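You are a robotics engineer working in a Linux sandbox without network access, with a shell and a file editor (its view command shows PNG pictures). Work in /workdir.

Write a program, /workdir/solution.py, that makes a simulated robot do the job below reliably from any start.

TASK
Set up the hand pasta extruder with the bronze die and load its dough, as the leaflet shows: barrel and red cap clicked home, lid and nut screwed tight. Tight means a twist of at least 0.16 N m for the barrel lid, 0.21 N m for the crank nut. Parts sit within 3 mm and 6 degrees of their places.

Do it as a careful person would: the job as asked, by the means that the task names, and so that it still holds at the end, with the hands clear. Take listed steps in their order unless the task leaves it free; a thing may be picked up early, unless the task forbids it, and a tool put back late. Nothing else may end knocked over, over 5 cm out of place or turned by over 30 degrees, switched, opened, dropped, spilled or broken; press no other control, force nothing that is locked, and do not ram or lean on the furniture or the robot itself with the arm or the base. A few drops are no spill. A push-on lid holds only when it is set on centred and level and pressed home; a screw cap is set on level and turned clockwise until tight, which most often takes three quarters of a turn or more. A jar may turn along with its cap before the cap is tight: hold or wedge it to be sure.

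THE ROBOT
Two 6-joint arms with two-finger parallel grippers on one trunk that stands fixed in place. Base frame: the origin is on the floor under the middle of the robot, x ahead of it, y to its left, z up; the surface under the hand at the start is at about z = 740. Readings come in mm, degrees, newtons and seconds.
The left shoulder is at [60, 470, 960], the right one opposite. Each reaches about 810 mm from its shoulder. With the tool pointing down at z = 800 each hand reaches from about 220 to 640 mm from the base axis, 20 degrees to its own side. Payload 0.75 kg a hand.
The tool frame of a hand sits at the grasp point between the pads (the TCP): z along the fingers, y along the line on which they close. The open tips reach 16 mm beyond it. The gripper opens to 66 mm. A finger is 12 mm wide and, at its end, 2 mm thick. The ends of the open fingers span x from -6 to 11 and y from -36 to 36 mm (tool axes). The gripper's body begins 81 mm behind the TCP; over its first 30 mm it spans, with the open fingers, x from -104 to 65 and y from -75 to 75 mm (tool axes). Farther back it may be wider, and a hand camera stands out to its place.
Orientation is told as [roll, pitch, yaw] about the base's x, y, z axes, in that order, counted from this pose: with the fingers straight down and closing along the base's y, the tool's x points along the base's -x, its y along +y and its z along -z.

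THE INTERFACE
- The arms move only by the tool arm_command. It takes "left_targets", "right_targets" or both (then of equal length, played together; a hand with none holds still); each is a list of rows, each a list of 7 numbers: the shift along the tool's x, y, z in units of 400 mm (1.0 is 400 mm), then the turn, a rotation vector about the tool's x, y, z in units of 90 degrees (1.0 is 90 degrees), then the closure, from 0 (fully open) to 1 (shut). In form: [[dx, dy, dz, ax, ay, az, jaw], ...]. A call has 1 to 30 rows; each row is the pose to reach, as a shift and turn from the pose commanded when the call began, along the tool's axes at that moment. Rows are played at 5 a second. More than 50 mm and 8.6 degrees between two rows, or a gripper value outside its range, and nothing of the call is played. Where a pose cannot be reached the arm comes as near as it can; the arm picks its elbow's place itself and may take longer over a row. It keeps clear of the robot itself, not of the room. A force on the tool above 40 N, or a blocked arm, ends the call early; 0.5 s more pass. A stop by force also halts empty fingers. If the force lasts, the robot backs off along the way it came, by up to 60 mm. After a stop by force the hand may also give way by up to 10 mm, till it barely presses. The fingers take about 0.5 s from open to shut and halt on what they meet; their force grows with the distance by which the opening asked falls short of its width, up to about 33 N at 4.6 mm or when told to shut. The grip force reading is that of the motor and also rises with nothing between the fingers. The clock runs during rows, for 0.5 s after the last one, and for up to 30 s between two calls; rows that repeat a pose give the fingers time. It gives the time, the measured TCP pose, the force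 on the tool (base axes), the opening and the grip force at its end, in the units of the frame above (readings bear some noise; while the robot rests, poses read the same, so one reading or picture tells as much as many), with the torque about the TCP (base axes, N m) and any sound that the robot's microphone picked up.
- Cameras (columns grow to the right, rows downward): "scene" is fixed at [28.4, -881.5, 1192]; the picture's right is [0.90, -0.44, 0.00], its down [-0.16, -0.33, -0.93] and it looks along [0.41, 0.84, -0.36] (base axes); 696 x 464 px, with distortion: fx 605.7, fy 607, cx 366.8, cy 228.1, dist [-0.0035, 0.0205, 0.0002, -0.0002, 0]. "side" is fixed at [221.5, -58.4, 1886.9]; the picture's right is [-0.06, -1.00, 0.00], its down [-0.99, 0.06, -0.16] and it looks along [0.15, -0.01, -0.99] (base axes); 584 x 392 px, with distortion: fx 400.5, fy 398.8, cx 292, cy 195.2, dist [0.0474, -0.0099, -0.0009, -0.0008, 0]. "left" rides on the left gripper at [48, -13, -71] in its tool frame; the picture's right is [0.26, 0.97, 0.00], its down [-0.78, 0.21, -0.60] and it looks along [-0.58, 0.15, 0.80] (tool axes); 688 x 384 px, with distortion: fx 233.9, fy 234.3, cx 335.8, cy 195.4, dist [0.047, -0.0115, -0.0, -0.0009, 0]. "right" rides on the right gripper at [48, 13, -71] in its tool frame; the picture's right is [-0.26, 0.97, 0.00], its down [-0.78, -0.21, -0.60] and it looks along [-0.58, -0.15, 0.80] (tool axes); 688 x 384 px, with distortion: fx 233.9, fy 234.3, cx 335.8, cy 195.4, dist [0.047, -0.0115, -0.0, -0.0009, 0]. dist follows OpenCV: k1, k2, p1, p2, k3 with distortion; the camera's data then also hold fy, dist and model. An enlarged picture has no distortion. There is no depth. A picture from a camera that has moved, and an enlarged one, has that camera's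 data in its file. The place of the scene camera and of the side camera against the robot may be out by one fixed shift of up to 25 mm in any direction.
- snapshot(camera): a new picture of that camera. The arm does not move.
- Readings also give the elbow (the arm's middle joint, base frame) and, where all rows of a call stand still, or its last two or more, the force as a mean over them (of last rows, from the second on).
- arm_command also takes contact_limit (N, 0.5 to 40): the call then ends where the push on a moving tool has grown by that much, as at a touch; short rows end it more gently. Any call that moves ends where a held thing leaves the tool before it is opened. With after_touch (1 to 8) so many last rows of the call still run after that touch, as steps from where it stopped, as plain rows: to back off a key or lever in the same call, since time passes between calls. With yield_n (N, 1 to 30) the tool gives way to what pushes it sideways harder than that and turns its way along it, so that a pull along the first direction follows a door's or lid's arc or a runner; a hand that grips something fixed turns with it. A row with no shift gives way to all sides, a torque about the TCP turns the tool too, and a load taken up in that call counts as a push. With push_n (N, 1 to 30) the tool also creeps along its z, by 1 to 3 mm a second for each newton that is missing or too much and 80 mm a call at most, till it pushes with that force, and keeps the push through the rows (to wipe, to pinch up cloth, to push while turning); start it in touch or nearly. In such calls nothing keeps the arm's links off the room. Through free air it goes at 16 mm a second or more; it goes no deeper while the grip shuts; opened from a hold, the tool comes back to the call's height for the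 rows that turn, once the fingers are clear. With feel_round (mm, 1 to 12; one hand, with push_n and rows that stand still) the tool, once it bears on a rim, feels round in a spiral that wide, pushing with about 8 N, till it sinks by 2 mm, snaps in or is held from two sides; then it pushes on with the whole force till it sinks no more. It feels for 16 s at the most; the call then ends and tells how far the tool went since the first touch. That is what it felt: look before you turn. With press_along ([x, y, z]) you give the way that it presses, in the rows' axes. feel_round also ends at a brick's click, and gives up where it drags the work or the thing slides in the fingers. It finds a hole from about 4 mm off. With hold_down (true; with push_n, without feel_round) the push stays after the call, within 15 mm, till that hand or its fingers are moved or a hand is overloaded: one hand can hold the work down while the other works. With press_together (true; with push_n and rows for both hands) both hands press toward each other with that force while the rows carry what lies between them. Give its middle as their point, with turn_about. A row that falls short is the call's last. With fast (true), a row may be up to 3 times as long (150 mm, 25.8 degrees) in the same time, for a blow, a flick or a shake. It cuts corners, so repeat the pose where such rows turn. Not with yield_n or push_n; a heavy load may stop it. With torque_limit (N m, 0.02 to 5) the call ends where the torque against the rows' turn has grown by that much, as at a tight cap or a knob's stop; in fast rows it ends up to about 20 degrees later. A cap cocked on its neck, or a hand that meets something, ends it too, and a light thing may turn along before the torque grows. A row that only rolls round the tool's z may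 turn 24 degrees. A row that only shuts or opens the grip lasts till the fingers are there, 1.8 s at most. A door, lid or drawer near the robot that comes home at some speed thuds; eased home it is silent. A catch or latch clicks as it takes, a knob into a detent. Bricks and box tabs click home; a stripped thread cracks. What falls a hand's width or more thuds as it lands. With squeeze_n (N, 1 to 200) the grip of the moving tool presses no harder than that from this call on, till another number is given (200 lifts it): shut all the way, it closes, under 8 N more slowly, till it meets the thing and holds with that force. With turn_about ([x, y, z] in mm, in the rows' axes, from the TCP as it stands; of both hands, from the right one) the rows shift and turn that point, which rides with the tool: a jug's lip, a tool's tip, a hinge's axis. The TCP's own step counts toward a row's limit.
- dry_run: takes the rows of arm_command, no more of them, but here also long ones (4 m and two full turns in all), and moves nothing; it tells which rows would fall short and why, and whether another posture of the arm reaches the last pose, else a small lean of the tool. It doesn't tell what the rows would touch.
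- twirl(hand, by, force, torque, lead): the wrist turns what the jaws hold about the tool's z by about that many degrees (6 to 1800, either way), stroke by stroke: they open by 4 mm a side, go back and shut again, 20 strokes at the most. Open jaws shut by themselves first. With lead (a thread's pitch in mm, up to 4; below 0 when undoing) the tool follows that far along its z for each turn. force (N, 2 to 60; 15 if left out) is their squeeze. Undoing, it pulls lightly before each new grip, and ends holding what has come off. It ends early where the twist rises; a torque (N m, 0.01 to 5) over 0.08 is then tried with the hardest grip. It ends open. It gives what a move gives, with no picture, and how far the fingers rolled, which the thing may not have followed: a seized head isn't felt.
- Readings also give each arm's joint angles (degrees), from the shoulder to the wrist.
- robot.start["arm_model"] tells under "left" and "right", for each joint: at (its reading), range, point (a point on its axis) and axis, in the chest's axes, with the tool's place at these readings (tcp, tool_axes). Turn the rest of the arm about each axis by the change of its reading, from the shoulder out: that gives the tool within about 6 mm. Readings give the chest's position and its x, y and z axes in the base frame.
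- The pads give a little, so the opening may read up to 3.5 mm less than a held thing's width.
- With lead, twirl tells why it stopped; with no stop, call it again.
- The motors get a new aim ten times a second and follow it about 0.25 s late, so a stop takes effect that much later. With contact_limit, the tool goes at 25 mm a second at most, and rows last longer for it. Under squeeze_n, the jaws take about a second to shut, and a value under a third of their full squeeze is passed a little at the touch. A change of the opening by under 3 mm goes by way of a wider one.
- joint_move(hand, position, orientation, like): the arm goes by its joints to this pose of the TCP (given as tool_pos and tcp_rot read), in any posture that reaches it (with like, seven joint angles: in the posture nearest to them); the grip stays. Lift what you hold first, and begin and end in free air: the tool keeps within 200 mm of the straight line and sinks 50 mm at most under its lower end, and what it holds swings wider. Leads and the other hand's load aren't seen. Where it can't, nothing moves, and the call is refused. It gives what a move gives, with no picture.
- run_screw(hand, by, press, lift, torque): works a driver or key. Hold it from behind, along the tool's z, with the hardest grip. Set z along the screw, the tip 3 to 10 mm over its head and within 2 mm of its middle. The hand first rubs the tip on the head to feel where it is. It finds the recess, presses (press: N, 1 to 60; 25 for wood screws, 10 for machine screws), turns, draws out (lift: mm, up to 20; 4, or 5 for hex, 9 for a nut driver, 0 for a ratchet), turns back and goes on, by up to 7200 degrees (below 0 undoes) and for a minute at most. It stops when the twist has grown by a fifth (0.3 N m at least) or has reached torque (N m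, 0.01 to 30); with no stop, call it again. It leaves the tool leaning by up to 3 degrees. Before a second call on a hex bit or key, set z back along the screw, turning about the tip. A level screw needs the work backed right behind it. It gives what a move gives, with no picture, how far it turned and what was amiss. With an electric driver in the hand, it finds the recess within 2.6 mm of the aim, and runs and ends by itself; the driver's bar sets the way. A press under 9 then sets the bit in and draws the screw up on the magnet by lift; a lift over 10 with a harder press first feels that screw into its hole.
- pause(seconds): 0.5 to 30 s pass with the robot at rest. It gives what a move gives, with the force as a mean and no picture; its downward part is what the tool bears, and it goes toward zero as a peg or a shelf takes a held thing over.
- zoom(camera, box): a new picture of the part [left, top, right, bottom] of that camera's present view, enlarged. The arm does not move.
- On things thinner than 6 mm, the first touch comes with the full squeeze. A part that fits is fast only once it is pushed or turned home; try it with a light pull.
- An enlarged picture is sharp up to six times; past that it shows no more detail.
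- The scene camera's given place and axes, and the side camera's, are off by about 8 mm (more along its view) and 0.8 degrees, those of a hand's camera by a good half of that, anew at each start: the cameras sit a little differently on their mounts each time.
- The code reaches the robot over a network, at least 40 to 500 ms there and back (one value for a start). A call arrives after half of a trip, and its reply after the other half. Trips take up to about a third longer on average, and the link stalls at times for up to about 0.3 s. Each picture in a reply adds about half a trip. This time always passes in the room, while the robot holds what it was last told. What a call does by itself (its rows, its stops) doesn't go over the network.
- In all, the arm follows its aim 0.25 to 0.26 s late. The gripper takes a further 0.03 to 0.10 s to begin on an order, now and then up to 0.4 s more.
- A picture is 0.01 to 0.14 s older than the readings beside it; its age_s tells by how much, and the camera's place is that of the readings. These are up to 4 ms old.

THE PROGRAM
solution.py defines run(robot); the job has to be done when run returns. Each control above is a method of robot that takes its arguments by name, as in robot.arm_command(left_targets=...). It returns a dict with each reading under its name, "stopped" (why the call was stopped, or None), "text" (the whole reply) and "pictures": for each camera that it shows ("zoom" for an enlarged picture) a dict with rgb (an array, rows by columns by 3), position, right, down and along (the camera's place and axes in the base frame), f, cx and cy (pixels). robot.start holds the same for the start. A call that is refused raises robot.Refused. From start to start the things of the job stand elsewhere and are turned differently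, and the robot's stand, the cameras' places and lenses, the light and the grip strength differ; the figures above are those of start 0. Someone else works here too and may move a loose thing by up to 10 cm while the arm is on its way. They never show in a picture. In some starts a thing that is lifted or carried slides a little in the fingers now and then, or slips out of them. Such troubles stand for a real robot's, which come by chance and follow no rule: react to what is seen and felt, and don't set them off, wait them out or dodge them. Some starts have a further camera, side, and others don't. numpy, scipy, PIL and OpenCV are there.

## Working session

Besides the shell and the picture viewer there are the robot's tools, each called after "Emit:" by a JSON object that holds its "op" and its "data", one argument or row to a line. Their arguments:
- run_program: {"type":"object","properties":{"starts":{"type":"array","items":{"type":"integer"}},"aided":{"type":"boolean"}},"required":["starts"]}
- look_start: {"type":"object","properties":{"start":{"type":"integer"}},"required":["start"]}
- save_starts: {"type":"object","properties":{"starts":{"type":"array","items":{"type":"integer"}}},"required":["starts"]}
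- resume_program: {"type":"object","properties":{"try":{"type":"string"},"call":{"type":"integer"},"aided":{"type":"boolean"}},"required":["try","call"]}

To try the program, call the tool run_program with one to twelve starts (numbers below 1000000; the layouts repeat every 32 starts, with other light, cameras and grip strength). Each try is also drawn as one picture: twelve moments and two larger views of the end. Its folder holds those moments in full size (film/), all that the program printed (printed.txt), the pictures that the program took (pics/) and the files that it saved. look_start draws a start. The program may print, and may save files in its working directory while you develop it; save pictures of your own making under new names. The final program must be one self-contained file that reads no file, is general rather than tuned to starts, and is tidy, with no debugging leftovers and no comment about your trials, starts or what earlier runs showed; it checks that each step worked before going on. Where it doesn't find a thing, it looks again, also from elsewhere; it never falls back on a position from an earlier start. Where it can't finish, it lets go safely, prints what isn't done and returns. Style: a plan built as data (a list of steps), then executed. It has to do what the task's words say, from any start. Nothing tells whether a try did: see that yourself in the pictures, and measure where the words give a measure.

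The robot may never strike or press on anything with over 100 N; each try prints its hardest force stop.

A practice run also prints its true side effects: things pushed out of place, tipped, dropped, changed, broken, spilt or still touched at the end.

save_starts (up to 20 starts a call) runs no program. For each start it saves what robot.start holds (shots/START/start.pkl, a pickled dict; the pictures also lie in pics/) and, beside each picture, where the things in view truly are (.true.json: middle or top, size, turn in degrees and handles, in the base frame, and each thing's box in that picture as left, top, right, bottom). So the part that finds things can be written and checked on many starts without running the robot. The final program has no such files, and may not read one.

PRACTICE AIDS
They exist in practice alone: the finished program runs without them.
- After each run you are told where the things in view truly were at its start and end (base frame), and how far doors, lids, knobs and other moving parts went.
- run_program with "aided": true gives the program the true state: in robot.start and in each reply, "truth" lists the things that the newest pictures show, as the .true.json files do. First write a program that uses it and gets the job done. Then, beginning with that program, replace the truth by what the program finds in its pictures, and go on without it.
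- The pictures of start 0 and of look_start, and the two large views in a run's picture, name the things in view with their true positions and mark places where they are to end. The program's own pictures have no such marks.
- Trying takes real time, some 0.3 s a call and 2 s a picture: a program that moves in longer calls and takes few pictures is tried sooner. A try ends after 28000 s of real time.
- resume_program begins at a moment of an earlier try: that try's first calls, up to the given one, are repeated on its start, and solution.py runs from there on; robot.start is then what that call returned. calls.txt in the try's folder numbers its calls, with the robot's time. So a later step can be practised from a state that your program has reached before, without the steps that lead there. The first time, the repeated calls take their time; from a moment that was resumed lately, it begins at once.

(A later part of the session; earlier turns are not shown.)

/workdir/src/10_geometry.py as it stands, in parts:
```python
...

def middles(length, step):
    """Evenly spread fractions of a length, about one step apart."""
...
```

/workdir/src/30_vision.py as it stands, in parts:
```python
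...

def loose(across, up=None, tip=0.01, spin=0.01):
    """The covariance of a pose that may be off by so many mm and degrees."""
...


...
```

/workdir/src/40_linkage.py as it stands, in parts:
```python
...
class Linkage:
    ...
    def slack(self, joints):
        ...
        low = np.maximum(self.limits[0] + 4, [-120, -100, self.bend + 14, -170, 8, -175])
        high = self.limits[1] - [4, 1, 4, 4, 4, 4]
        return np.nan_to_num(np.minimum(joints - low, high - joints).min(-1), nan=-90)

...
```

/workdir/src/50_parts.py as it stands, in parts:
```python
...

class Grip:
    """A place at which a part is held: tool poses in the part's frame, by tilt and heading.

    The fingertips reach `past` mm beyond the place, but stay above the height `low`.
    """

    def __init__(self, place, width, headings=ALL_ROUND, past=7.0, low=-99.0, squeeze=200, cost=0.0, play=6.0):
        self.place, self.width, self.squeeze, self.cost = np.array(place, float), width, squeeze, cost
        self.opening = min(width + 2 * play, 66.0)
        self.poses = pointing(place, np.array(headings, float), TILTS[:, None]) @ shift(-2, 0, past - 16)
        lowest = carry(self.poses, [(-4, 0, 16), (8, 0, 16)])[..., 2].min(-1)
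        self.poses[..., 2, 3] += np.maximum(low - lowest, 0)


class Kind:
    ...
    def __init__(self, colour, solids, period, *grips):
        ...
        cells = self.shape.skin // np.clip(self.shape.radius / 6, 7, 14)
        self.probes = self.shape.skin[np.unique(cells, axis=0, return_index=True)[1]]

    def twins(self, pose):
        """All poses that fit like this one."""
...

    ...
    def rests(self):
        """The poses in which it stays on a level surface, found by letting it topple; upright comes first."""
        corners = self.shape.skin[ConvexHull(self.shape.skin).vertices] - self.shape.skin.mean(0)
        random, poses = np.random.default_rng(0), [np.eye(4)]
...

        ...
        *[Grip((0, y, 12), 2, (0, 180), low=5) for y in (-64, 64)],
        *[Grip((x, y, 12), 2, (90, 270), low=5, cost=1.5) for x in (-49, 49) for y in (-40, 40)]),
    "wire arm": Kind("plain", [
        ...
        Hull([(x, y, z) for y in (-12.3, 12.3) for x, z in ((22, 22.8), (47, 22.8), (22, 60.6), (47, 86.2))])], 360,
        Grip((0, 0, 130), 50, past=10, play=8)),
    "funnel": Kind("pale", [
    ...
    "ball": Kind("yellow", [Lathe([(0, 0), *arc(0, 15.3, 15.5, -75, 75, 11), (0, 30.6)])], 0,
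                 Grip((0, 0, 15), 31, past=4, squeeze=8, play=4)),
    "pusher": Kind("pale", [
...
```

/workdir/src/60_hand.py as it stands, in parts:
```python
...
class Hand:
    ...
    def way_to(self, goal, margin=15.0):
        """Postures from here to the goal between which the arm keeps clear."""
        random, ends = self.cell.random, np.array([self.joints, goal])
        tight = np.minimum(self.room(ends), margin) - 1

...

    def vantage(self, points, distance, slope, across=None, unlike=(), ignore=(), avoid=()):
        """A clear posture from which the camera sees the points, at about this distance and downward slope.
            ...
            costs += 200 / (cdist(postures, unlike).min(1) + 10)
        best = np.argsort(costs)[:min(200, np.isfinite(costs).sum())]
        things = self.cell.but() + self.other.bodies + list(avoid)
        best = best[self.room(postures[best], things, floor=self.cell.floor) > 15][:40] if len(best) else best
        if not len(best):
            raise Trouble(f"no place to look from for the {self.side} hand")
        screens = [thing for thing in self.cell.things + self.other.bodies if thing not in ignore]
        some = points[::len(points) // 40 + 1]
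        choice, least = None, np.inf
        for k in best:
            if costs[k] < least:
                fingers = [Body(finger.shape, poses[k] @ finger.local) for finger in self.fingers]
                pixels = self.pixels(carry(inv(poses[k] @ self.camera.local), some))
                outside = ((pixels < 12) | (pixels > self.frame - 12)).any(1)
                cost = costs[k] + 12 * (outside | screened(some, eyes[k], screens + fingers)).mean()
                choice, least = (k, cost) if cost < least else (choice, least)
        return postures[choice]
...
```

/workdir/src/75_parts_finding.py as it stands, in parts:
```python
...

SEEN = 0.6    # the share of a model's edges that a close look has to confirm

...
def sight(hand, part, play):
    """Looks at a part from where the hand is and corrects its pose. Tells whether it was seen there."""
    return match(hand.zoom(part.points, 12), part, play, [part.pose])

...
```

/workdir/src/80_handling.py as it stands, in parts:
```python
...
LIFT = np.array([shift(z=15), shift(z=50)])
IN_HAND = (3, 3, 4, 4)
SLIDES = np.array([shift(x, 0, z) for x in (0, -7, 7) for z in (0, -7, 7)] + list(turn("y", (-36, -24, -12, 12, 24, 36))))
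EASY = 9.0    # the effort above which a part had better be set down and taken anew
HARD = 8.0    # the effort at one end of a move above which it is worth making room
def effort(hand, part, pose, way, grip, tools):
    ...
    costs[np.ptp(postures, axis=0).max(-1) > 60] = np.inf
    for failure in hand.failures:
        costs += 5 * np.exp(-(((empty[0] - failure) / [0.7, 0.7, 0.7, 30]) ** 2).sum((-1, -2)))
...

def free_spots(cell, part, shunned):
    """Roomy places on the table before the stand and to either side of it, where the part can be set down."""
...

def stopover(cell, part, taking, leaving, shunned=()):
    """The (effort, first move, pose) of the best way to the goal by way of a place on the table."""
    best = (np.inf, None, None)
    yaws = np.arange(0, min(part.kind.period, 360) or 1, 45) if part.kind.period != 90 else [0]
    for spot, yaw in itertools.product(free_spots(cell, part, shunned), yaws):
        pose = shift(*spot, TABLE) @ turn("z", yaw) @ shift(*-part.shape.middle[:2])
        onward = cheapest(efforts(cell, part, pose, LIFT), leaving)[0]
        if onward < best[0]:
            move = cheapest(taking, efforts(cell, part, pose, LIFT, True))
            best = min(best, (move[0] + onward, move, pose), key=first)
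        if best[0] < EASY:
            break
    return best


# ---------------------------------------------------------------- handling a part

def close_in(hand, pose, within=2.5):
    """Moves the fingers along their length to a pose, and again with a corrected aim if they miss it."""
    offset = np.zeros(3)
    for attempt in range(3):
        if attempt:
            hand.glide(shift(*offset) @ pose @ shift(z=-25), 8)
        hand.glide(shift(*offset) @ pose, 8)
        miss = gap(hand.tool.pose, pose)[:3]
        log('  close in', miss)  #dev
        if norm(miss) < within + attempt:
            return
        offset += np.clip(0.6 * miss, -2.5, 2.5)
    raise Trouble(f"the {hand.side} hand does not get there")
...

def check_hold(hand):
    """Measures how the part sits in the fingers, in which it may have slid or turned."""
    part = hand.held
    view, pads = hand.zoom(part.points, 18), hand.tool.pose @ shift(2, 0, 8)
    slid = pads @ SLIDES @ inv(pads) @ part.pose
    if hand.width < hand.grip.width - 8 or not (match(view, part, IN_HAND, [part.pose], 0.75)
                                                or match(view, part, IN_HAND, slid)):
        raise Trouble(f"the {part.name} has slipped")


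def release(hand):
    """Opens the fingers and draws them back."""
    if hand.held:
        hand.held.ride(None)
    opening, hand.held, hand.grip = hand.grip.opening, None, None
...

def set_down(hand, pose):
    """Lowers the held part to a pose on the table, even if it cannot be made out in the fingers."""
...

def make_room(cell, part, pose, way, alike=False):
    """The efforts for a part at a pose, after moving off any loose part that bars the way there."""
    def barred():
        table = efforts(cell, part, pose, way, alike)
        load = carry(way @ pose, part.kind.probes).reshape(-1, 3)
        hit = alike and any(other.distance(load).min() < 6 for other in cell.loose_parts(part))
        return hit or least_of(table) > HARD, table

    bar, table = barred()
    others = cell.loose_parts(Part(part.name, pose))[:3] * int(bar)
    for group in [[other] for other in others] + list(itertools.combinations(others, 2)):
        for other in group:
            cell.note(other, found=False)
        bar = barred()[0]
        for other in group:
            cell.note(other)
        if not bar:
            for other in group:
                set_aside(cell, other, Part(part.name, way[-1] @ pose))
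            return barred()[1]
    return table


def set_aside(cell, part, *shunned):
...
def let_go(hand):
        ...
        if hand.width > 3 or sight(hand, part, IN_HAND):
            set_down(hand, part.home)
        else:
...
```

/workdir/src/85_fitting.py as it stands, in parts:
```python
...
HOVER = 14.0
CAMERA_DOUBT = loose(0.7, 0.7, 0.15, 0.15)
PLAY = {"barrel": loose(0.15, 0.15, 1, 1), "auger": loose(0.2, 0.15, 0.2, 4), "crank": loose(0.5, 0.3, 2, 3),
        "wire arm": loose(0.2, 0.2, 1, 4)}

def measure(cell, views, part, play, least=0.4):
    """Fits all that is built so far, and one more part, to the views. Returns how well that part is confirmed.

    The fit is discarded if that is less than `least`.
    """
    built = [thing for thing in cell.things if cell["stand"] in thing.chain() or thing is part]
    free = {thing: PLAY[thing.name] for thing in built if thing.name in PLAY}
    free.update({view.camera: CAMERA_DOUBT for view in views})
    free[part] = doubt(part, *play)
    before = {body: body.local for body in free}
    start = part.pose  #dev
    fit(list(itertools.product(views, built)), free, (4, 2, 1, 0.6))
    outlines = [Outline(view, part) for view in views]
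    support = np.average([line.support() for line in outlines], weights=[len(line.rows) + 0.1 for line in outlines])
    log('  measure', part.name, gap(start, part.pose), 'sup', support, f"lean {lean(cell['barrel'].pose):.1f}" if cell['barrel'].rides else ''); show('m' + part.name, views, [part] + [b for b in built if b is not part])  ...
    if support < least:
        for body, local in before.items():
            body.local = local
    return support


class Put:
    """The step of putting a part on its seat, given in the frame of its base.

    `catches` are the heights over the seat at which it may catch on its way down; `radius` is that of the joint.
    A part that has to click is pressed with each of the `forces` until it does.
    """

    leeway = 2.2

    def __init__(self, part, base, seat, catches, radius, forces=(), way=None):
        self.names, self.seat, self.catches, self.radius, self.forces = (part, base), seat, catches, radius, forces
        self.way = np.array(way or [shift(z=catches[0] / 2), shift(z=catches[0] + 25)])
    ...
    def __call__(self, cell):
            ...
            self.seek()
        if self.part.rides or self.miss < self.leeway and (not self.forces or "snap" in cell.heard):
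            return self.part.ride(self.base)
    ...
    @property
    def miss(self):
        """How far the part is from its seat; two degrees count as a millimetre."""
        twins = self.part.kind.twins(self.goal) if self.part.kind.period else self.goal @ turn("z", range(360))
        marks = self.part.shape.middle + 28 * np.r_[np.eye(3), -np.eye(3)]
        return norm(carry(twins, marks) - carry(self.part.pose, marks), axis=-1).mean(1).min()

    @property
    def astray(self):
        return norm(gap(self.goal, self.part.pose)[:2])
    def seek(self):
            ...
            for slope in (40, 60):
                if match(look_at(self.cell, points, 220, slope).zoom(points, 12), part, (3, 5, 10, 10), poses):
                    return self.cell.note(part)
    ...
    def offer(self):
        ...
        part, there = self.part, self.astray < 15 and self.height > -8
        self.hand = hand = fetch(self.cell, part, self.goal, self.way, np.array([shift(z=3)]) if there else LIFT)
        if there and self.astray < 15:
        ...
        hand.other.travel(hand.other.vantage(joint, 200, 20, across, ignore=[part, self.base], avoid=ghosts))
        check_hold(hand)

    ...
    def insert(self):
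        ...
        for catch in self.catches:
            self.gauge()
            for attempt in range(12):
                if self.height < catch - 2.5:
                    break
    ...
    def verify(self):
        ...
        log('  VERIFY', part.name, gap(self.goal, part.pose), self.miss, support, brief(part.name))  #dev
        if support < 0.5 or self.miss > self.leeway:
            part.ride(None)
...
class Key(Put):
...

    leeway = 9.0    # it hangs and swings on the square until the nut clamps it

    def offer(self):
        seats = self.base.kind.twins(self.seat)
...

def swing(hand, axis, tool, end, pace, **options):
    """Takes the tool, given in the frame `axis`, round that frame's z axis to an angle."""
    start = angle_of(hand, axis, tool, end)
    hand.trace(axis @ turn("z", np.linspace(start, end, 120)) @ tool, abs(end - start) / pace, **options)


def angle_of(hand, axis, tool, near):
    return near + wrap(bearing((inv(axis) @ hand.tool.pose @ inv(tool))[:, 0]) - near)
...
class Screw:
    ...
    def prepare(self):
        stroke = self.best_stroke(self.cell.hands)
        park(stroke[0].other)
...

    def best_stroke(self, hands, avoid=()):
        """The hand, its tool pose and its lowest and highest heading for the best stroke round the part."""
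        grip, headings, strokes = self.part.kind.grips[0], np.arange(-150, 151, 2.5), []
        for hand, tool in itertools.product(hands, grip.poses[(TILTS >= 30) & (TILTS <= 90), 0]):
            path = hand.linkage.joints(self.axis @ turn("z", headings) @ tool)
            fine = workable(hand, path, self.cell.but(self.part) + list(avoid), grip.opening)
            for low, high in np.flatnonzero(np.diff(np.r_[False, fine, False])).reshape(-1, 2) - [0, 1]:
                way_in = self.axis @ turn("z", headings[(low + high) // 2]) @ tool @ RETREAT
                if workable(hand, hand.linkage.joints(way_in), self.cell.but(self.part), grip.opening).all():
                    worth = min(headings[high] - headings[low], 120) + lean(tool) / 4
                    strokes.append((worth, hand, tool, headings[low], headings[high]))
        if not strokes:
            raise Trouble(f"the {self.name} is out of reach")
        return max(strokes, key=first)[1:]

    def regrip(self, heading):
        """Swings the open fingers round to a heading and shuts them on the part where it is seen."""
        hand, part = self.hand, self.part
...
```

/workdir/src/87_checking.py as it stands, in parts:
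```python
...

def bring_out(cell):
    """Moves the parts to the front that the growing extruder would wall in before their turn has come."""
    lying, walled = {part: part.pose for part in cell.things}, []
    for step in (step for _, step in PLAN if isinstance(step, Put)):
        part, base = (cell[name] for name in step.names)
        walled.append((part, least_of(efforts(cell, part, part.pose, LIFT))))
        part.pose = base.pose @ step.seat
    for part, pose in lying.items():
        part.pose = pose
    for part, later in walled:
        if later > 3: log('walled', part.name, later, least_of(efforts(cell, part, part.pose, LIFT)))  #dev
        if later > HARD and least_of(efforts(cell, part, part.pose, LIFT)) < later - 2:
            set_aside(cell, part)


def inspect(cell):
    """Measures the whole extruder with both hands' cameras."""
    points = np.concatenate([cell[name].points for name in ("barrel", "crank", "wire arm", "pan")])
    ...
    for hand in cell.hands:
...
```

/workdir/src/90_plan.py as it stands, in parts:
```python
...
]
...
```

View /workdir/view/a.png

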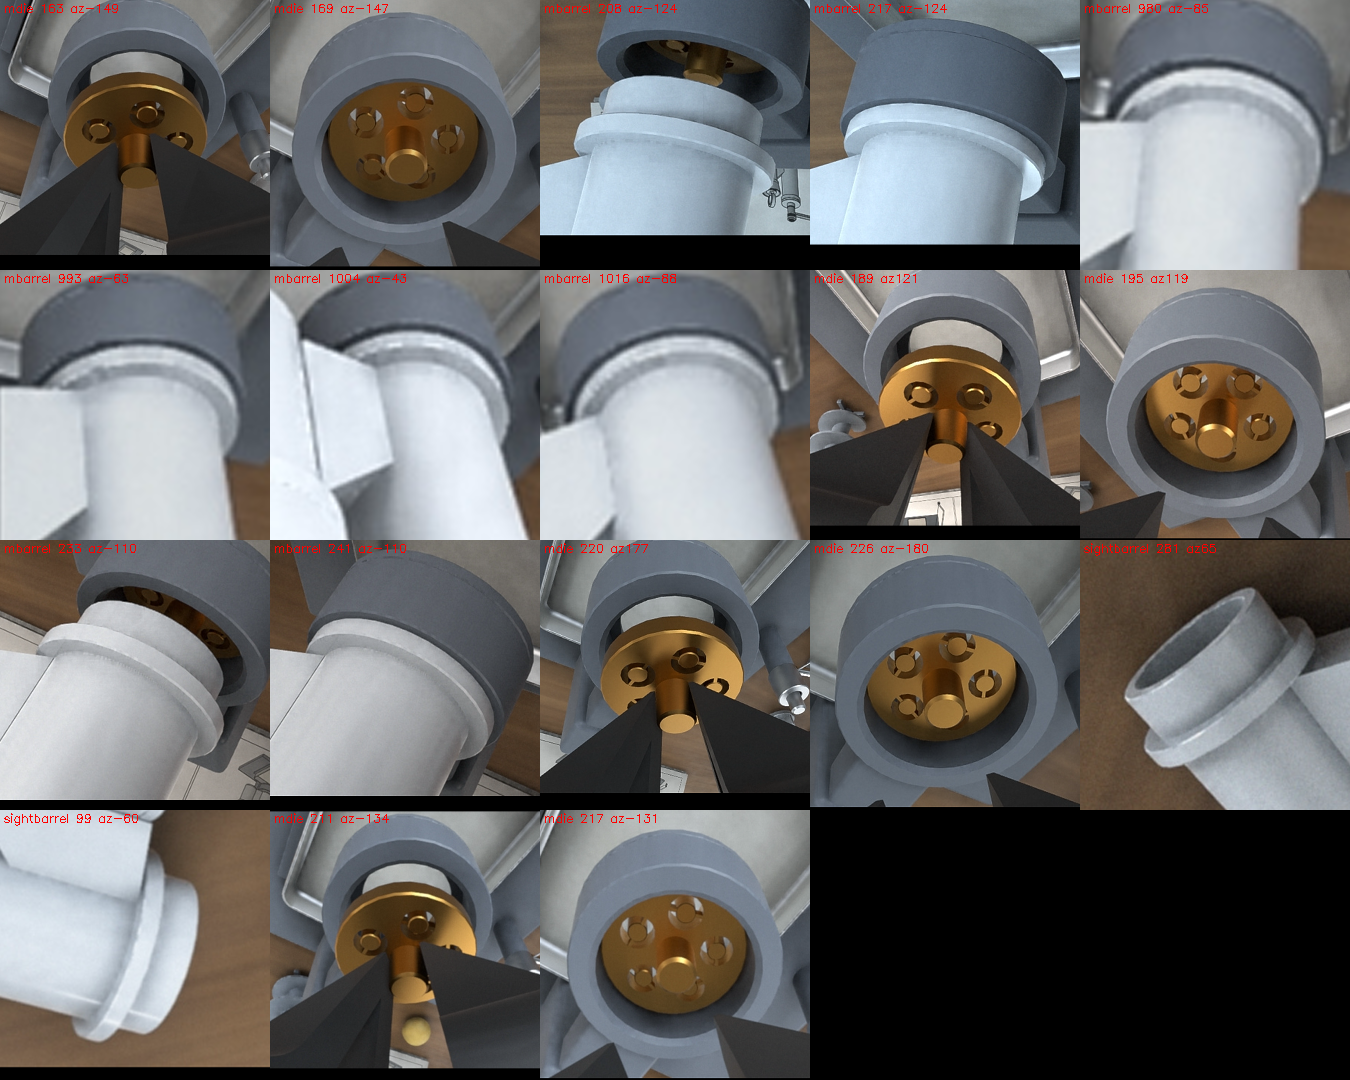

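```bash
cd /workdir && export OMP_NUM_THREADS=1 OPENBLAS_NUM_THREADS=1
cat > /tmp/w5.py <<'EOF'
import sys; A=sys.argv[1:]; sys.argv=sys.argv[:1]
__name__='x'; exec(open('/workdir/tools/dry.py').read()); stub()
cell=offline(1); part=cell['second ball']; h=cell.hands[1]; h.linkage.errors[:]=0; st=cell['stand']
for ro in(0,180,-20,160,200):
 for hd,t in [(45,50),(50,52),(54,53),(54,58),(58,58),(62,62)]:
    P=pointing(carry(part.pose,(0,0,15)),hd,t,ro)@shift(-2,0,-12); q=h.linkage.joints(P)
    fs=FINGER_SPHERES+[0,19.5,0,0]; S=np.r_[PALM.rows,fs,fs*[1,-1,1,1]]; c=carry(P,S[:,:3]); d=st.distance(c)-S[:,3]; k=d.argmin()
    print(ro,hd,t,q.round(1),'stand',d[k].round(1),S[k].round(),carry(inv(st.pose),c[k]).round(),'floor',(c[:,2]-S[:,3]).min().round(1)-740)
EOF
python3 /tmp/w5.py
```

```text
0 45 50 [ 36.7  68.6  45.2  21.4  17.6 -25.8] stand -16.1 [ -9.  58. -98.  24.] [ 68. -26.  94.] floor 7.7999999999999545
0 50 52 [ 35.2  68.9  45.9  39.9  18.2 -47.7] stand -7.2 [ -9.  58. -98.  24.] [ 68. -36.  91.] floor 7.7999999999999545
0 54 53 [ 34.1  69.7  44.8  49.   21.1 -59.3] stand 0.2 [ -9.  58. -98.  24.] [ 69. -44.  90.] floor 7.7999999999999545
0 54 58 [ 33.7  69.   49.5  73.7  17.8 -84. ] stand -7.2 [ 54.  13. -85.  15.] [ 89. -93.  22.] floor 7.2999999999999545
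0 58 58 [ 32.5  70.3  46.7  71.1  22.7 -83.8] stand -7.0 [ 54.  13. -85.  15.] [ 95. -98.  22.] floor 7.2999999999999545
0 62 62 [ 31.1  72.   45.7  82.1  27.3 -96.8] stand -9.2 [ 54.  13. -85.  15.] [ 101. -103.   15.] floor -0.39999999999997726
180 45 50 [ 36.7  68.3  46.6  22.7  16.7 152.8] stand -15.8 [  9. -58. -98.  24.] [ 67. -27.  91.] floor 2.5
180 50 52 [ 35.2  68.6  47.1  42.   17.5 130.1] stand -5.9 [  9. -58. -98.  24.] [ 67. -38.  88.] floor -2.7999999999999545
180 54 53 [ 34.   69.4  46.   51.   20.6 118.5] stand 1.7 [  9. -58. -98.  24.] [ 68. -46.  87.] floor -5.5
180 54 58 [33.6 68.9 50.3 76.  17.7 93.5] stand 3.6 [ -80.    0. -116.   32.] [  75. -135.   13.] floor -18.700000000000045
180 58 58 [32.5 70.3 47.5 72.9 22.5 94.2] stand 7.9 [ -45.    0. -116.   32.] [  93. -125.   43.] floor -18.700000000000045
180 62 62 [31.  72.1 46.3 83.4 27.3 81.7] stand 6.6 [-14. -36. -62.  15.] [ 98. -60.  35.] floor -29.299999999999955
-20 45 50 [ 36.8  68.6  45.3  21.3  17.5 -45.7] stand -8.9 [ -9.  58. -98.  24.] [ 59. -35.  78.] floor 2.6000000000000227
-20 50 52 [ 35.3  68.8  46.1  40.   18.1 -67.7] stand -1.5 [-14.  36. -62.  15.] [ 97. -30.  63.] floor 2.3999999999999773
-20 54 53 [ 34.1  69.6  45.   49.2  21.  -79.5] stand 3.5 [-14.  36. -62.  15.] [ 98. -35.  62.] floor 2.2999999999999545
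-20 54 58 [  33.8   68.9   49.7   73.9   17.8 -104.2] stand -3.0 [ 54.  13. -85.  15.] [ 104. -105.   21.] floor 1.8999999999999773
-20 58 58 [  32.6   70.2   46.9   71.3   22.6 -104. ] stand 2.3 [ 18.  36. -62.  15.] [ 99. -63.  31.] floor 1.8999999999999773
-20 62 62 [  31.1   71.9   45.9   82.4   27.2 -117.1] stand -2.6 [ 18.  36. -62.  15.] [102. -68.  25.] floor -1.5
160 45 50 [ 36.6  68.3  46.5  22.8  16.7 132.7] stand -6.8 [ 18. -36. -62.  15.] [ 97. -23.  65.] floor 2.6000000000000227
160 50 52 [ 35.1  68.7  47.   41.9  17.6 110.2] stand -1.5 [ 18. -36. -62.  15.] [ 97. -30.  63.] floor 1.1000000000000227
160 54 53 [33.9 69.5 45.8 50.8 20.7 98.6] stand 3.5 [ 18. -36. -62.  15.] [ 98. -35.  62.] floor -1.5
160 54 58 [33.6 69.  50.2 75.7 17.8 73.8] stand 1.8 [-14. -36. -62.  15.] [ 96. -58.  31.] floor -14.5
160 58 58 [32.4 70.3 47.3 72.6 22.6 74.5] stand 2.3 [-14. -36. -62.  15.] [ 99. -63.  31.] floor -14.5
160 62 62 [30.9 72.2 46.1 83.1 27.3 62. ] stand -2.6 [-14. -36. -62.  15.] [102. -68.  25.] floor -24.899999999999977
200 45 50 [ 36.8  68.2  46.6  22.5  16.6 173. ] stand -16.4 [ -9. -58. -98.  24.] [ 68. -26.  93.] floor 2.6000000000000227
200 50 52 [ 35.3  68.6  47.2  41.9  17.5 150.2] stand -9.5 [ -80.    0. -116.   32.] [  47. -108.   33.] floor 1.1000000000000227
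200 54 53 [ 34.1  69.4  46.1  51.   20.5 138.5] stand -7.8 [ -80.    0. -116.   32.] [  54. -116.   30.] floor -1.5
200 54 58 [ 33.7  68.9  50.4  76.1  17.6 113.4] stand -14.1 [ -80.    0. -116.   32.] [  54. -116.   17.] floor -14.5
200 58 58 [ 32.5  70.2  47.6  73.   22.4 114.1] stand -6.6 [ -80.    0. -116.   32.] [  61. -124.   17.] floor -14.5
200 62 62 [ 31.   72.   46.5  83.6  27.2 101.5] stand -1.3 [ -80.    0. -116.   32.] [  69. -131.    7.] floor -24.899999999999977
```

```bash
cd /workdir && rm -f view/a.png; python3 tools/ov.py 043_2 3 .66 0121_m 0127
```

```text
(no output)
```

View /workdir/view/a.png

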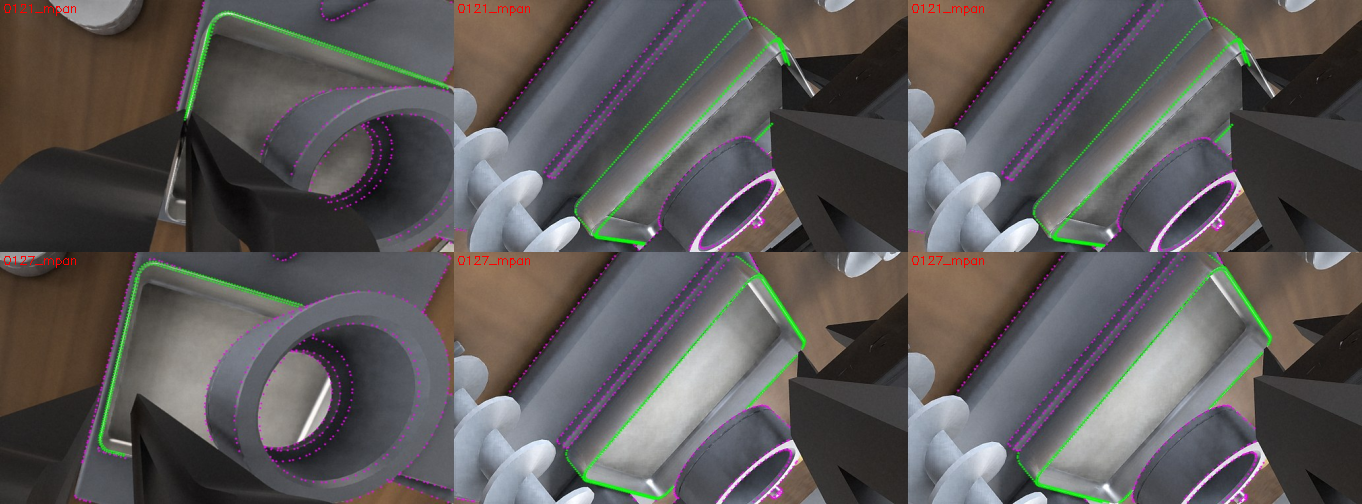

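```bash
cd /workdir && export OMP_NUM_THREADS=1 OPENBLAS_NUM_THREADS=1; cp -r src /tmp/src_043; python3 - <<'EOF'
exec(open('tools/ed.py').read())
# vision
rep(30,'''def loose(across''','''def confirmed(views, bodies, enough=0.01):
    """The share of the bodies' edges that the views confirm. It counts for less if not `enough` of them is in view."""
    lines = [Outline(view, body) for view in views for body in bodies]
    return sum(line.support() * line.share for line in lines) / max(sum(line.share for line in lines), enough)


def loose(across''')
redef(75,'match','''def match(views, part, play, poses, least=SEEN):
    """Fits a part to the views from each of the poses and keeps the best fit. Tells whether the views confirm it."""
    before, cameras, fits = part.pose, {view.camera: view.camera.pose for view in views[1:]}, []
    for pose in poses:
        part.pose = pose
        fit([(view, part) for view in views], {part: doubt(part, *play)} | dict.fromkeys(cameras, CAMERA_DOUBT),
            (8, 5, 3, 1.5, 0.8)[play[0] < 5:])
        fits.append((confirmed(views, [part], 0.25) - min(0.003 * norm(gap(poses[0], part.pose)), 0.06), part.pose))
        for camera, place in cameras.items():
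            camera.pose = place
    support, pose = max(fits, key=first)
    part.pose = pose; log('  sight', part.name, gap(before, part.pose), support, len(poses), len(views)); show('sight' + part.name, views, [part])  #dev
    part.pose = pose if support >= least else before
    return support >= least
''')
rep(75,"match(hand.zoom(part.points, 12), part","match([hand.zoom(part.points, 12)], part")
rep(75,"SEEN = 0.6 ","CAMERA_DOUBT = loose(0.7, 0.7, 0.15, 0.15)\nSEEN = 0.6 ")
rep(85,"CAMERA_DOUBT = loose(0.7, 0.7, 0.15, 0.15)\n","")
rep(85,"match(look_at(self.cell, points, 220, slope).zoom(points, 12), part","match([look_at(self.cell, points, 220, slope).zoom(points, 12)], part")
redef(85,'measure','''def measure(cell, views, part, play, least=0.4):
    """Fits all that is built so far, and one more part, to the views. Returns how well that part is confirmed.

    A poor fit is tried again with a wider reach; one that is confirmed by less than `least` is discarded.
    """
    built = [thing for thing in cell.things if cell["stand"] in thing.chain() or thing is part]
    free = {thing: PLAY[thing.name] for thing in built if thing.name in PLAY} | {part: doubt(part, *play)}
    cameras = {view.camera: CAMERA_DOUBT for view in views}
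    before = {body: body.local for body in free | cameras}
    fits = []
    start = part.pose  #dev
    for scale, reaches in ((1, (4, 2, 1, 0.6)), (4, (7, 5, 3, 2, 1, 0.6)), (6, (13, 9, 5, 3, 2, 1, 0.6))):
        fit(list(itertools.product(views, built)), {body: scale * free[body] for body in free} | cameras, reaches)
        support = confirmed(views, [part])
        fits.append((support + confirmed(views, built) - scale / 200, support, {body: body.local for body in before}))
        for body in before:
            body.local = before[body]
        if support > 0.75:
            break
    _, support, best = max(fits, key=first)
    for body in best if support >= least else ():
        body.local = best[body]
    log('  measure', part.name, gap(start, part.pose), 'sup', *[f[1] for f in fits], f"lean {lean(cell['barrel'].pose):.1f}" if cell['barrel'].rides else ''); show('m' + part.name, views, [part] + [b for b in built if b is not part])  #dev
    return support
''')
# parts
redef(50,'Grip','''class Grip:
    """A place at which a part is held: tool poses in the part's frame, by tilt and heading.

    The fingertips reach `past` mm beyond the place, but stay above the height `low`. The open fingers
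    have `play` on either side; with `aside`, one of them stands that much farther off.
    """

    def __init__(self, place, width, headings=ALL_ROUND, past=7, low=-99, squeeze=200, cost=0, play=6, aside=0):
        self.place, self.width, self.squeeze, self.cost = np.array(place, float), width, squeeze, cost
        self.opening = min(width + 2 * play + abs(aside), 66.0)
        self.poses = pointing(place, np.array(headings, float), TILTS[:, None]) @ shift(-2, aside / 2, past - 16)
        lowest = carry(self.poses, [(-4, 0, 16), (8, 0, 16)])[..., 2].min(-1)
        self.poses[..., 2, 3] += np.maximum(low - lowest, 0)
''')
rep(50,"        Grip((0, 0, 130), 50, past=10, play=8)),","        Grip((0, 0, 130), 50, past=10, play=8), Grip((0, 0, 90), 50, past=9, play=5, cost=1.5)),")
rep(50,"Grip((0, 0, 15), 31, past=4, squeeze=8, play=4)),","""Grip((0, 0, 15), 31, past=4, squeeze=8, play=4),
                 *[Grip((0, 0, 17), 31, past=6, squeeze=8, play=4, aside=aside, cost=4) for aside in (-26, 26)]),""")
rep(50,'''    def twins(self, pose):''','''        self.centre = self.shape.skin.mean(0)

    def twins(self, pose):''')
rep(50,"True)[1]]\n\n        self.centre","True)[1]]\n        self.centre")
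rep(50,"vertices] - self.shape.skin.mean(0)","vertices] - self.centre")
rep(40,"[4, 1, 4, 4, 4, 4]","[4, 0.4, 4, 4, 4, 4]")
rep(60,'''        random, ends = self.cell.random, np.array([self.joints, goal])
''','''        if self.linkage.slack(goal) < -3:
            raise Trouble(f"the {self.side} arm does not reach")
        random, ends = self.cell.random, np.array([self.joints, goal])
''')
EOF
python3 - <<'EOF'
exec(open('/workdir/tools/lib.py').read())
for k,v in KINDS.items(): print(k,len(v.shape.skin),v.centre,len(v.probes),round(v.shape.radius))
EOF
grep -n "skin" src/20_solids.py
```

```text
stand 16180 [13.22  5.04 23.37] 591 143
pan 4576 [0.   0.   5.11] 112 79
wire arm 958 [65.79 -8.52  5.2 ] 56 77
die 566 [0.   0.   5.15] 112 26
steel die 566 [0.   0.   5.15] 112 26
cap 140 [-0.    0.    9.11] 36 11
barrel 5431 [21.47  0.08 64.27] 236 91
funnel 1146 [-0.    0.   17.47] 236 35
auger 2304 [ 0.08 -0.17 64.54] 115 96
lid 1052 [-0.   0.  12.5] 212 33
crank 1522 [52.33  0.47 22.99] 106 63
nut 244 [-0.   -0.    9.11] 53 17
ball 470 [-0.   0.  15.3] 87 16
pusher 1770 [-0.   -0.16 35.15] 136 49
board 2310 [0.   1.26 4.43] 96 65
block 4626 [ 0.    2.35 11.09] 168 94
leaflet 2240 [ 73.13 -23.41 137.21] 793 258
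wall 54 [-25.93  48.15 450.  ] 52 834
30:        seams, convex, sharp, skin = [], [], [], []
33:                skin.append(self.loop(*(corners[i] + t * sides[i]), 4.0)[0])
35:                skin.append(list(itertools.product(*[(2 * middles(2 * h, 4.0) - 1) * h for h in self.half], [z])))
45:        self.skin = np.concatenate([carry(at, np.concatenate(skin)), self.seams[::2, 0]])
109:        seams, skin = [], []
112:            skin += [a + s * (b - a) + t * (c - a) for s in middles(norm(b - a), 3 * step)
122:        self.skin = np.concatenate([skin, self.seams[::2, 0], hull.points])
140:        self.skin = np.concatenate([self.seams[:, 0] * [share, share, 1] for share in (1, 0.7)])
182:        self.skin = np.concatenate([solid.skin for solid in solids])
183:        self.low, self.high = self.skin.min(0), self.skin.max(0)
185:        self.radius = norm(self.skin - self.middle, axis=1).max()
198:            bounds = np.array([solid.skin.min(0) - margin - 0.5, solid.skin.max(0) + margin + 0.5])
```

```bash
cd /workdir && export OMP_NUM_THREADS=1 OPENBLAS_NUM_THREADS=1; python3 - <<'EOF'
exec(open('tools/ed.py').read())
rep(50,"Grip((0, 0, 90), 50","Grip((0, 0, 88), 50")
rep(50,"low=5, cost=1.5)","low=5)")
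rep(80,'''IN_HAND = ''','''SLANTED_LIFTS = [np.array([shift(*carry(turn("z", heading), (out, 0, up)) * share) for share in (0.3, 1)])
                 for out, up in ((30, 45), (60, 30), (90, 15)) for heading in range(0, 360, 45)]
IN_HAND = ''')
rep(80,'''    for failure in hand.failures:''','''    levers = np.cross(pose[:3, :3] @ (part.kind.centre - grip.place), UP)
    costs += np.abs(empty[0][..., :3, 1] @ levers * len(part.shape.skin) / TURNING_LOAD) ** 3
    for failure in hand.failures:''')
rep(80,'''EASY = 9.0 ''','''TURNING_LOAD = 140000    # a part's bulk, in points of its skin, times its lever at which it may turn in the fingers
EASY = 9.0 ''')
rep(80,'''def free_spots(''','''def way_up(cell, part):
    """The shifts by which a part is lifted: straight up, or out from under what overhangs it."""
    def room(lift):
        path = part.points + np.outer(np.linspace(0, 1, 9), lift[-1, :3, 3])[:, None]
        away = np.min([thing.distance(path.reshape(-1, 3)) for thing in cell.but(part)], 0).reshape(9, -1).min(1)
        return min(away[1:].min() - min(away[0], 6), -0.5)

    return LIFT if room(LIFT) == -0.5 else max([LIFT] + SLANTED_LIFTS, key=room)


def free_spots(''')
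redef(80,'free_spots','''def free_places(cell, part, shunned=(), rest=np.eye(4)):
    """Poses for a part at roomy places on the table, before the stand and to either side of it."""
    front = cell["stand"].pose[0, 3] + TOP_MIDDLE[0] - TOP_HALF[0]
    rest = shift(*-carry(rest, part.shape.middle)[:2]) @ rest
    reach = norm(carry(rest, part.shape.skin)[:, :2], axis=1).max() + 5
    grid = np.array(list(itertools.product(np.arange(front + reach + 25, 520, 10), np.arange(-450, 451, 10.0))))
    others = np.concatenate([thing.points for thing in cell.things if thing is not part])
    room = cKDTree(others[:, :2]).query(grid)[0] - reach
    for thing in shunned:
        room[norm(grid - thing.middle[:2], axis=1) < thing.shape.radius + reach + 40] = -999
    spots = []
    for wish in ((330, 0), (380, -130), (380, 130), (400, -280), (400, 280)):
        k = (np.minimum(room, 55) - 0.2 * norm(grid - wish, axis=1)).argmax()
        if room[k] > 12 and all(norm(grid[k] - spot) > 50 for spot in spots):
            spots.append(grid[k])
    yaws = range(0, 360 if 1 < lean(rest) < 179 else part.kind.period or 1, 45)
    return [shift(*spot, TABLE) @ turn("z", yaw) @ rest for spot in spots for yaw in yaws]
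''')
redef(80,'stopover','''def stopover(cell, part, taking, leaving, shunned=()):
    """The (effort, first move, pose) of the best way to the goal by way of a place on the table."""
    best = (np.inf, None, None)
    for pose in free_places(cell, part, shunned):
        onward = cheapest(efforts(cell, part, pose, LIFT), leaving)[0]
        if onward < best[0]:
            move = cheapest(taking, efforts(cell, part, pose, LIFT, True))
            best = min(best, (move[0] + onward, move, pose), key=first)
        if best[0] < EASY + least_of(taking):
            break
    return best


def best_pivot(cell, part, taking, leaving):
    """Like a stopover, but for a part that is not let go: the hand tilts round it, by the angle given last."""
    best = (np.inf, None, None, None)
    usable = [key for key in taking if np.isfinite(taking[key].min(0) + leaving[key].min(0)).any()]
    for pose, (hand, grip) in itertools.product(free_places(cell, part), usable):
        halfway = effort(hand, part, pose, LIFT, grip, grip.poses)
        for heading in range(halfway.shape[1]):
            for low, high in stretches(np.isfinite(halfway[:, heading])):
                legs = [(costs[hand, grip] + halfway)[low:high + 1, heading] for costs in (taking, leaving)]
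                start, end = low + np.argmin(legs, 1)
                move = (np.min(legs, 1).sum() + grip.cost, hand, grip, grip.poses[start, heading])
                best = min(best, (move[0], move, pose, TILTS[end] - TILTS[start]), key=first)
        if best[0] < EASY:
            break
    return best
''')
rep(10,'''def middles(''','''def stretches(flags):
    """The first and last index of each run of true values."""
    return np.flatnonzero(np.diff(np.r_[False, flags, False])).reshape(-1, 2) - [0, 1]


def middles(''')
rep(85,"np.flatnonzero(np.diff(np.r_[False, fine, False])).reshape(-1, 2) - [0, 1]:","stretches(fine):")
redef(80,'check_hold','''def check_hold(hand):
    """Measures how the part sits in the fingers, in which it may have slid or turned. In doubt both hands look."""
    part, other = hand.held, hand.other
    if hand.width > hand.grip.width - 8:
        view, pads = hand.zoom(part.points, 18), hand.tool.pose @ shift(2, 0, 8)
        if match([view], part, IN_HAND, [part.pose], 0.78):
            return
        if not other.sees(part):
            other.open()
            other.travel(other.vantage(part.points, 280, 30, part.middle - view.eye, ignore=[part]))
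        if match([view, other.zoom(part.points, 25)], part, IN_HAND, pads @ SLIDES @ inv(pads) @ part.pose, 0.5):
            return
    raise Trouble(f"the {part.name} has slipped")
''')
rep(60,'''    def vantage(''','''    def unseen(self, points, tool, ignore):
        """The share of the points that the camera would not see with the tool at a given pose."""
        points, camera = points[::len(points) // 40 + 1], tool @ self.camera.local
        screens = [thing for thing in self.cell.things + self.other.bodies if thing not in ignore]
        screens += [Body(finger.shape, tool @ finger.local) for finger in self.fingers]
        pixels = self.pixels(carry(inv(camera), points))
        return (((pixels < 12) | (pixels > self.frame - 12)).any(1) | screened(points, camera[:3, 3], screens)).mean()

    def vantage(''')
rep(80,"if not other.sees(part):","if other.unseen(part.points, other.tool.pose, [part]) > 0.4 or norm(part.middle - other.tool.middle) > 450:")
rep(60,'''        screens = [thing for thing in self.cell.things + self.other.bodies if thing not in ignore]
        some = points[::len(points) // 40 + 1]
''','')
rep(60,'''                fingers = [Body(finger.shape, poses[k] @ finger.local) for finger in self.fingers]
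                pixels = self.pixels(carry(inv(poses[k] @ self.camera.local), some))
                outside = ((pixels < 12) | (pixels > self.frame - 12)).any(1)
                cost = costs[k] + 12 * (outside | screened(some, eyes[k], screens + fingers)).mean()
''','''                cost = costs[k] + 12 * self.unseen(points, poses[k], ignore)
''')
rep(60,"[:min(200, np.isfinite(costs).sum())]","[:min(300, np.isfinite(costs).sum())]")
rep(60,"> 15][:40] if","> 15][:60] if")
redef(80,'set_down','''def lower(hand, pose):
    """Stands the held part at a pose on the table, even if it cannot be made out in the fingers."""
    part = hand.held
    go(hand, LIFT[-1] @ pose @ inv(part.local))
    with contextlib.suppress(Trouble):
        check_hold(hand)
    bring(hand, shift(z=15) @ pose)
    bring(hand, shift(z=-2) @ pose, 3)
    log('  set down', gap(pose, part.pose))  #dev


def set_down(hand, pose):
    part = hand.held
    lower(hand, pose)
    release(hand)
    part.pose = pose


def pivot(hand, pose, angle):
    """Stands the held part on the table, tilts the hand round it in a light pinch, and lifts it again."""
    part = hand.held
    lower(hand, pose)
    park(hand.other)
    hand.shut(3)
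    axis, pose = hand.tool.pose @ shift(*carry(part.local, hand.grip.place)) @ turn("x", 90), part.pose
    try:
        swing(hand, axis, inv(axis) @ hand.tool.pose, angle, 2.5)
    finally:
        part.pose = pose
    log('  pivot', angle, carry(part.local, hand.grip.place), hand.width, hand.reply['grasp_force'])  #dev
    grasp(hand, part)
    bring(hand, LIFT[-1] @ pose)
    check_hold(hand)
''')
rep(80,'''def check_hold(''','''def swing(hand, axis, tool, end, pace, **options):
    """Takes the tool, given in the frame `axis`, round that frame's z axis to an angle."""
    start = end + wrap(bearing((inv(axis) @ hand.tool.pose @ inv(tool))[:, 0]) - end)
    hand.trace(axis @ turn("z", np.linspace(start, end, 120)) @ tool, abs(end - start) / pace, **options)


def check_hold(''')
redef(85,'swing',''); redef(85,'angle_of','')
redef(80,'make_room','''def make_room(cell, part, pose, way, alike=False):
    """The efforts for a part at a pose, after moving off any loose parts that bar the way there."""
    def difficulty(gone):
        for other in gone:
            cell.note(other, found=False)
        table, load = efforts(cell, part, pose, way, alike), carry(way @ pose, part.kind.probes).reshape(-1, 3)
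        hit = alike and any(other.distance(load).min() < 6 for other in cell.loose_parts(part))
        for other in gone:
            cell.note(other)
        return min(least_of(table), 50) + 50 * hit, table

    now, table = difficulty([])
    if now < HARD:
        return table
    barring = cell.loose_parts(Part(part.name, pose))[:6]
    enough = max(difficulty(barring)[0] + 3, HARD)
    for other in barring[::-1] if now > enough else ():
        if difficulty([thing for thing in barring if thing is not other])[0] < enough:
            barring.remove(other)
    for other in barring if now > enough else ():
        set_aside(cell, other, Part(part.name, way[-1] @ pose))
    return difficulty([])[1]
''')
redef(80,'fetch','''def fetch(cell, part, goal, way, lift=None):
    """Takes up a part in a grip in which it can be brought to the goal. Returns the hand.

    The barrel hardly stands by itself, so it is not let go on the way if that can be helped.
    """
    leaving, tippy = make_room(cell, part, goal, way, True), part.name == "barrel"
    for _ in range(8):
        if part in cell.missing:
            find_again(cell, part)
        lift = way_up(cell, part) if lift is None else lift
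        taking = make_room(cell, part, part.pose, lift)
        move = cheapest(taking, leaving)
        plans = [(move[0], move, None, None)]
        if move[0] > (EASY if len(lift) > 1 else 50):
            cost, move, pose = stopover(cell, part, taking, leaving)
            plans.append((cost + 20 * tippy, move, pose, None))
            plans += [best_pivot(cell, part, taking, leaving)] if tippy else []
        cost, move, pose, angle = min(plans, key=first)
        log('fetch', part.name, *[p[0] for p in plans], *([] if pose is None else [pose[:2, 3], bearing(pose[:, 0]), angle]), '' if lift is LIFT else lift[-1, :3, 3])  #dev
        if np.isinf(cost):
            raise Trouble(f"there is no way to grip the {part.name}")
        hand = move[1]
        if take(hand, part, *move[2:], lift[-1]):
            if angle:
                pivot(hand, pose, angle)
            if pose is None or angle is not None:
                return hand
            set_down(hand, best_twin(hand, pose, LIFT))
        lift = None
    raise Trouble(f"the {part.name} could not be taken")


def put_away(hand):
    """Sets the held part down where it lay, or else in whatever way its place in the fingers allows."""
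    part = hand.held
    poses = [pose for rest in part.kind.rests for pose in free_places(hand.cell, part, rest=rest)]
    choices = []
    for pose in [part.home] * bool(part.home[2, 3] < TABLE + 45) + poses:
        twins = part.kind.twins(np.eye(4))
        costs = effort(hand, part, pose, LIFT, hand.grip, twins @ inv(part.local)) + lean(pose) / 10
        choices.append((costs.min() + 3 * (pose is not part.home), pose @ twins[costs.argmin()]))
    set_down(hand, min(choices, key=first)[1])
''')
rep(80,"            set_down(hand, part.home)","            put_away(hand)")
rep(85,"np.array([shift(z=3)]) if there else LIFT)","np.array([shift(z=3)]) if there else None)")
# seats
redef(85,'miss','''    def miss(self):
        """How far the part is from its seat, as a share of what is allowed."""
        off, period, middle = inv(self.goal) @ self.part.pose, self.part.kind.period, self.part.shape.middle
        shifts, spin = [off[:3, 3]], 0
        if self.part.name not in SWINGING:
            shifts, spin = shifts + [carry(off, middle) - middle], period and wrap(bearing(off[:, 0]), period)
        return max(norm(shifts, axis=1).max() / self.leeway, lean(off) / self.slant, abs(spin) / 4)
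''')
rep(85,'''    A part that has to click is pressed with each of the `forces` until it does.
    """

    leeway = 2.2

    def __init__(self, part, base, seat, catches, radius, forces=(), way=None):
''','''    A part that has to click is pressed with each of the `forces` until it does. It may end `leeway` mm
    off its seat and tilted by `slant` degrees.
    """

    def __init__(self, part, base, seat, catches, radius, forces=(), way=None, leeway=2.3, slant=4.5):
        self.leeway, self.slant = leeway, slant
''')
rep(85,"self.miss < self.leeway and","self.miss < 1 and")
rep(85,"self.miss > self.leeway:","self.miss > 1:")
rep(85,'''    leeway = 9.0    # it hangs and swings on the square until the nut clamps it

''','')
rep(85,'''

def measure(''','''SWINGING = ("wire arm", "auger", "crank")


def measure(''')
rep(85,'''        self.gauge()
        bring(self.hand, self.goal, 5)
''','''        hand, poses = self.hand, self.goal @ np.array([shift(z=-depth) for depth in range(14)])
        self.gauge()
        postures = hand.linkage.joints(poses @ inv(self.part.local))
        clear = hand.room(postures, self.cell.but(self.part), hand.grip.opening) > 3
        bring(hand, poses[np.minimum.accumulate(clear[1:]).sum()], 5)
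        log('  down', gap(self.goal, self.part.pose))  #dev
''')
redef(85,'best_stroke','''    def best_stroke(self, hands, avoid=()):
        """The hand, its tool pose and its lowest and highest heading for the best stroke round the part."""
        grip, headings, strokes = self.part.kind.grips[0], np.arange(-150, 151, 2.5), []
        things = self.cell.but(self.part) + list(avoid)
        for hand, tool in itertools.product(hands, grip.poses[(TILTS >= 30) & (TILTS <= 90), 0]):
            paths = [hand.linkage.joints(self.axis @ turn("z", headings) @ tool @ shift(z=-back)) for back in (0, 25)]
            fine = np.all([workable(hand, path, things, grip.opening) for path in paths], 0)
            fine &= np.abs(headings - bearing((self.axis - hand.linkage.shoulder)[:, 3])) < 70
            for low, high in stretches(fine):
                way_in = self.axis @ turn("z", headings[(low + high) // 2]) @ tool @ RETREAT
                if workable(hand, hand.linkage.joints(way_in), things, grip.opening).all():
                    worth = min(headings[high] - headings[low], 120) + lean(tool) / 4
                    strokes.append((worth, hand, tool, headings[low], headings[high]))
        if not strokes:
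            raise Trouble(f"the {self.name} is out of reach")
        return max(strokes, key=first)[1:]
''')
redef(87,'bring_out','''def bring_out(cell):
    """Moves the parts to the front that the growing extruder would wall in before their turn has come."""
    steps = [step for _, step in PLAN if isinstance(step, Put)]
    parts, walled = [cell[step.names[0]] for step in steps], []
    things, lying = list(cell.things), [part.pose for part in parts]
    cell.things[:] = [thing for thing in things if thing not in parts]
    sooner = [least_of(efforts(cell, part, part.pose, LIFT)) for part in parts]
    for step, part, now in zip(steps, parts, sooner):
        later = least_of(efforts(cell, part, part.pose, LIFT))
        walled += [part] * bool(later > max(now + 2, HARD - 2))
        if later > 4: log('walled', part.name, now, later)  #dev
        part.pose = cell[step.names[1]].pose @ step.seat
        cell.note(part)
    cell.things[:] = things
    for part, pose in zip(parts, lying):
        part.pose = pose
    for part in walled:
        make_room(cell, part, part.pose, LIFT)
        set_aside(cell, part)
''')
rep(90,"way=[shift(z=18), shift(-50, 0, 18), shift(-105, 0, 20)])","way=[shift(z=18), shift(-50, 0, 18), shift(-105, 0, 20)], slant=1.5)")
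rep(90,"(33.7, 20.5), 11))","(33.7, 20.5), 11, leeway=4, slant=9))")
rep(90,"(136,), 26))","(136,), 26, leeway=2.8))")
rep(90,'''    ("stand the barrel upright", straighten),
    ("turn the crank and the wire arm to their places", align),
''','')
rep(90,'''    ("load the first''','''    ("stand the barrel upright", straighten),
    ("turn the crank and the wire arm to their places", align),
    ("load the first''')
rep('tools/dry.py',"c=[float(l.split()[-1]) for l in LOG if l.startswith('fetch')]","c=[float(re.search(r' (inf|[\\d.]+)',l)[1]) for l in LOG if l.startswith('fetch')]; e+=''.join(' piv'+l.split()[1] for l in LOG if 'pivot' in l); n+=tag.startswith('bring')*(n>0)")
rep('tools/dry.py',"import traceback","import traceback,re")
EOF
time tools/dryall 1 4 6 8 13 16 18 2 | uniq | tail -30 | cut -c1-600
```

```text
AttributeError: 'Body' object has no attribute 'distance'
Traceback (most recent call last):
  File "/workdir/src/80_handling.py", line 79, in room
  File "/workdir/src/80_handling.py", line 82, in way_up
  File "/workdir/src/80_handling.py", line 300, in fetch
  File "/workdir/src/85_fitting.py", line 67, in __call__
  File "/workdir/src/85_fitting.py", line 105, in offer
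  File "/workdir/tools/dry.py", line 67, in play
  File "/workdir/tools/dry.py", line 85, in <module>
    away = np.min([thing.distance(path.reshape(-1, 3)) for thing in cell.but(part)], 0).reshape(9, -1).min(1)
real	0m48.861s
user	1m23.282s
sys	0m5.278s
```

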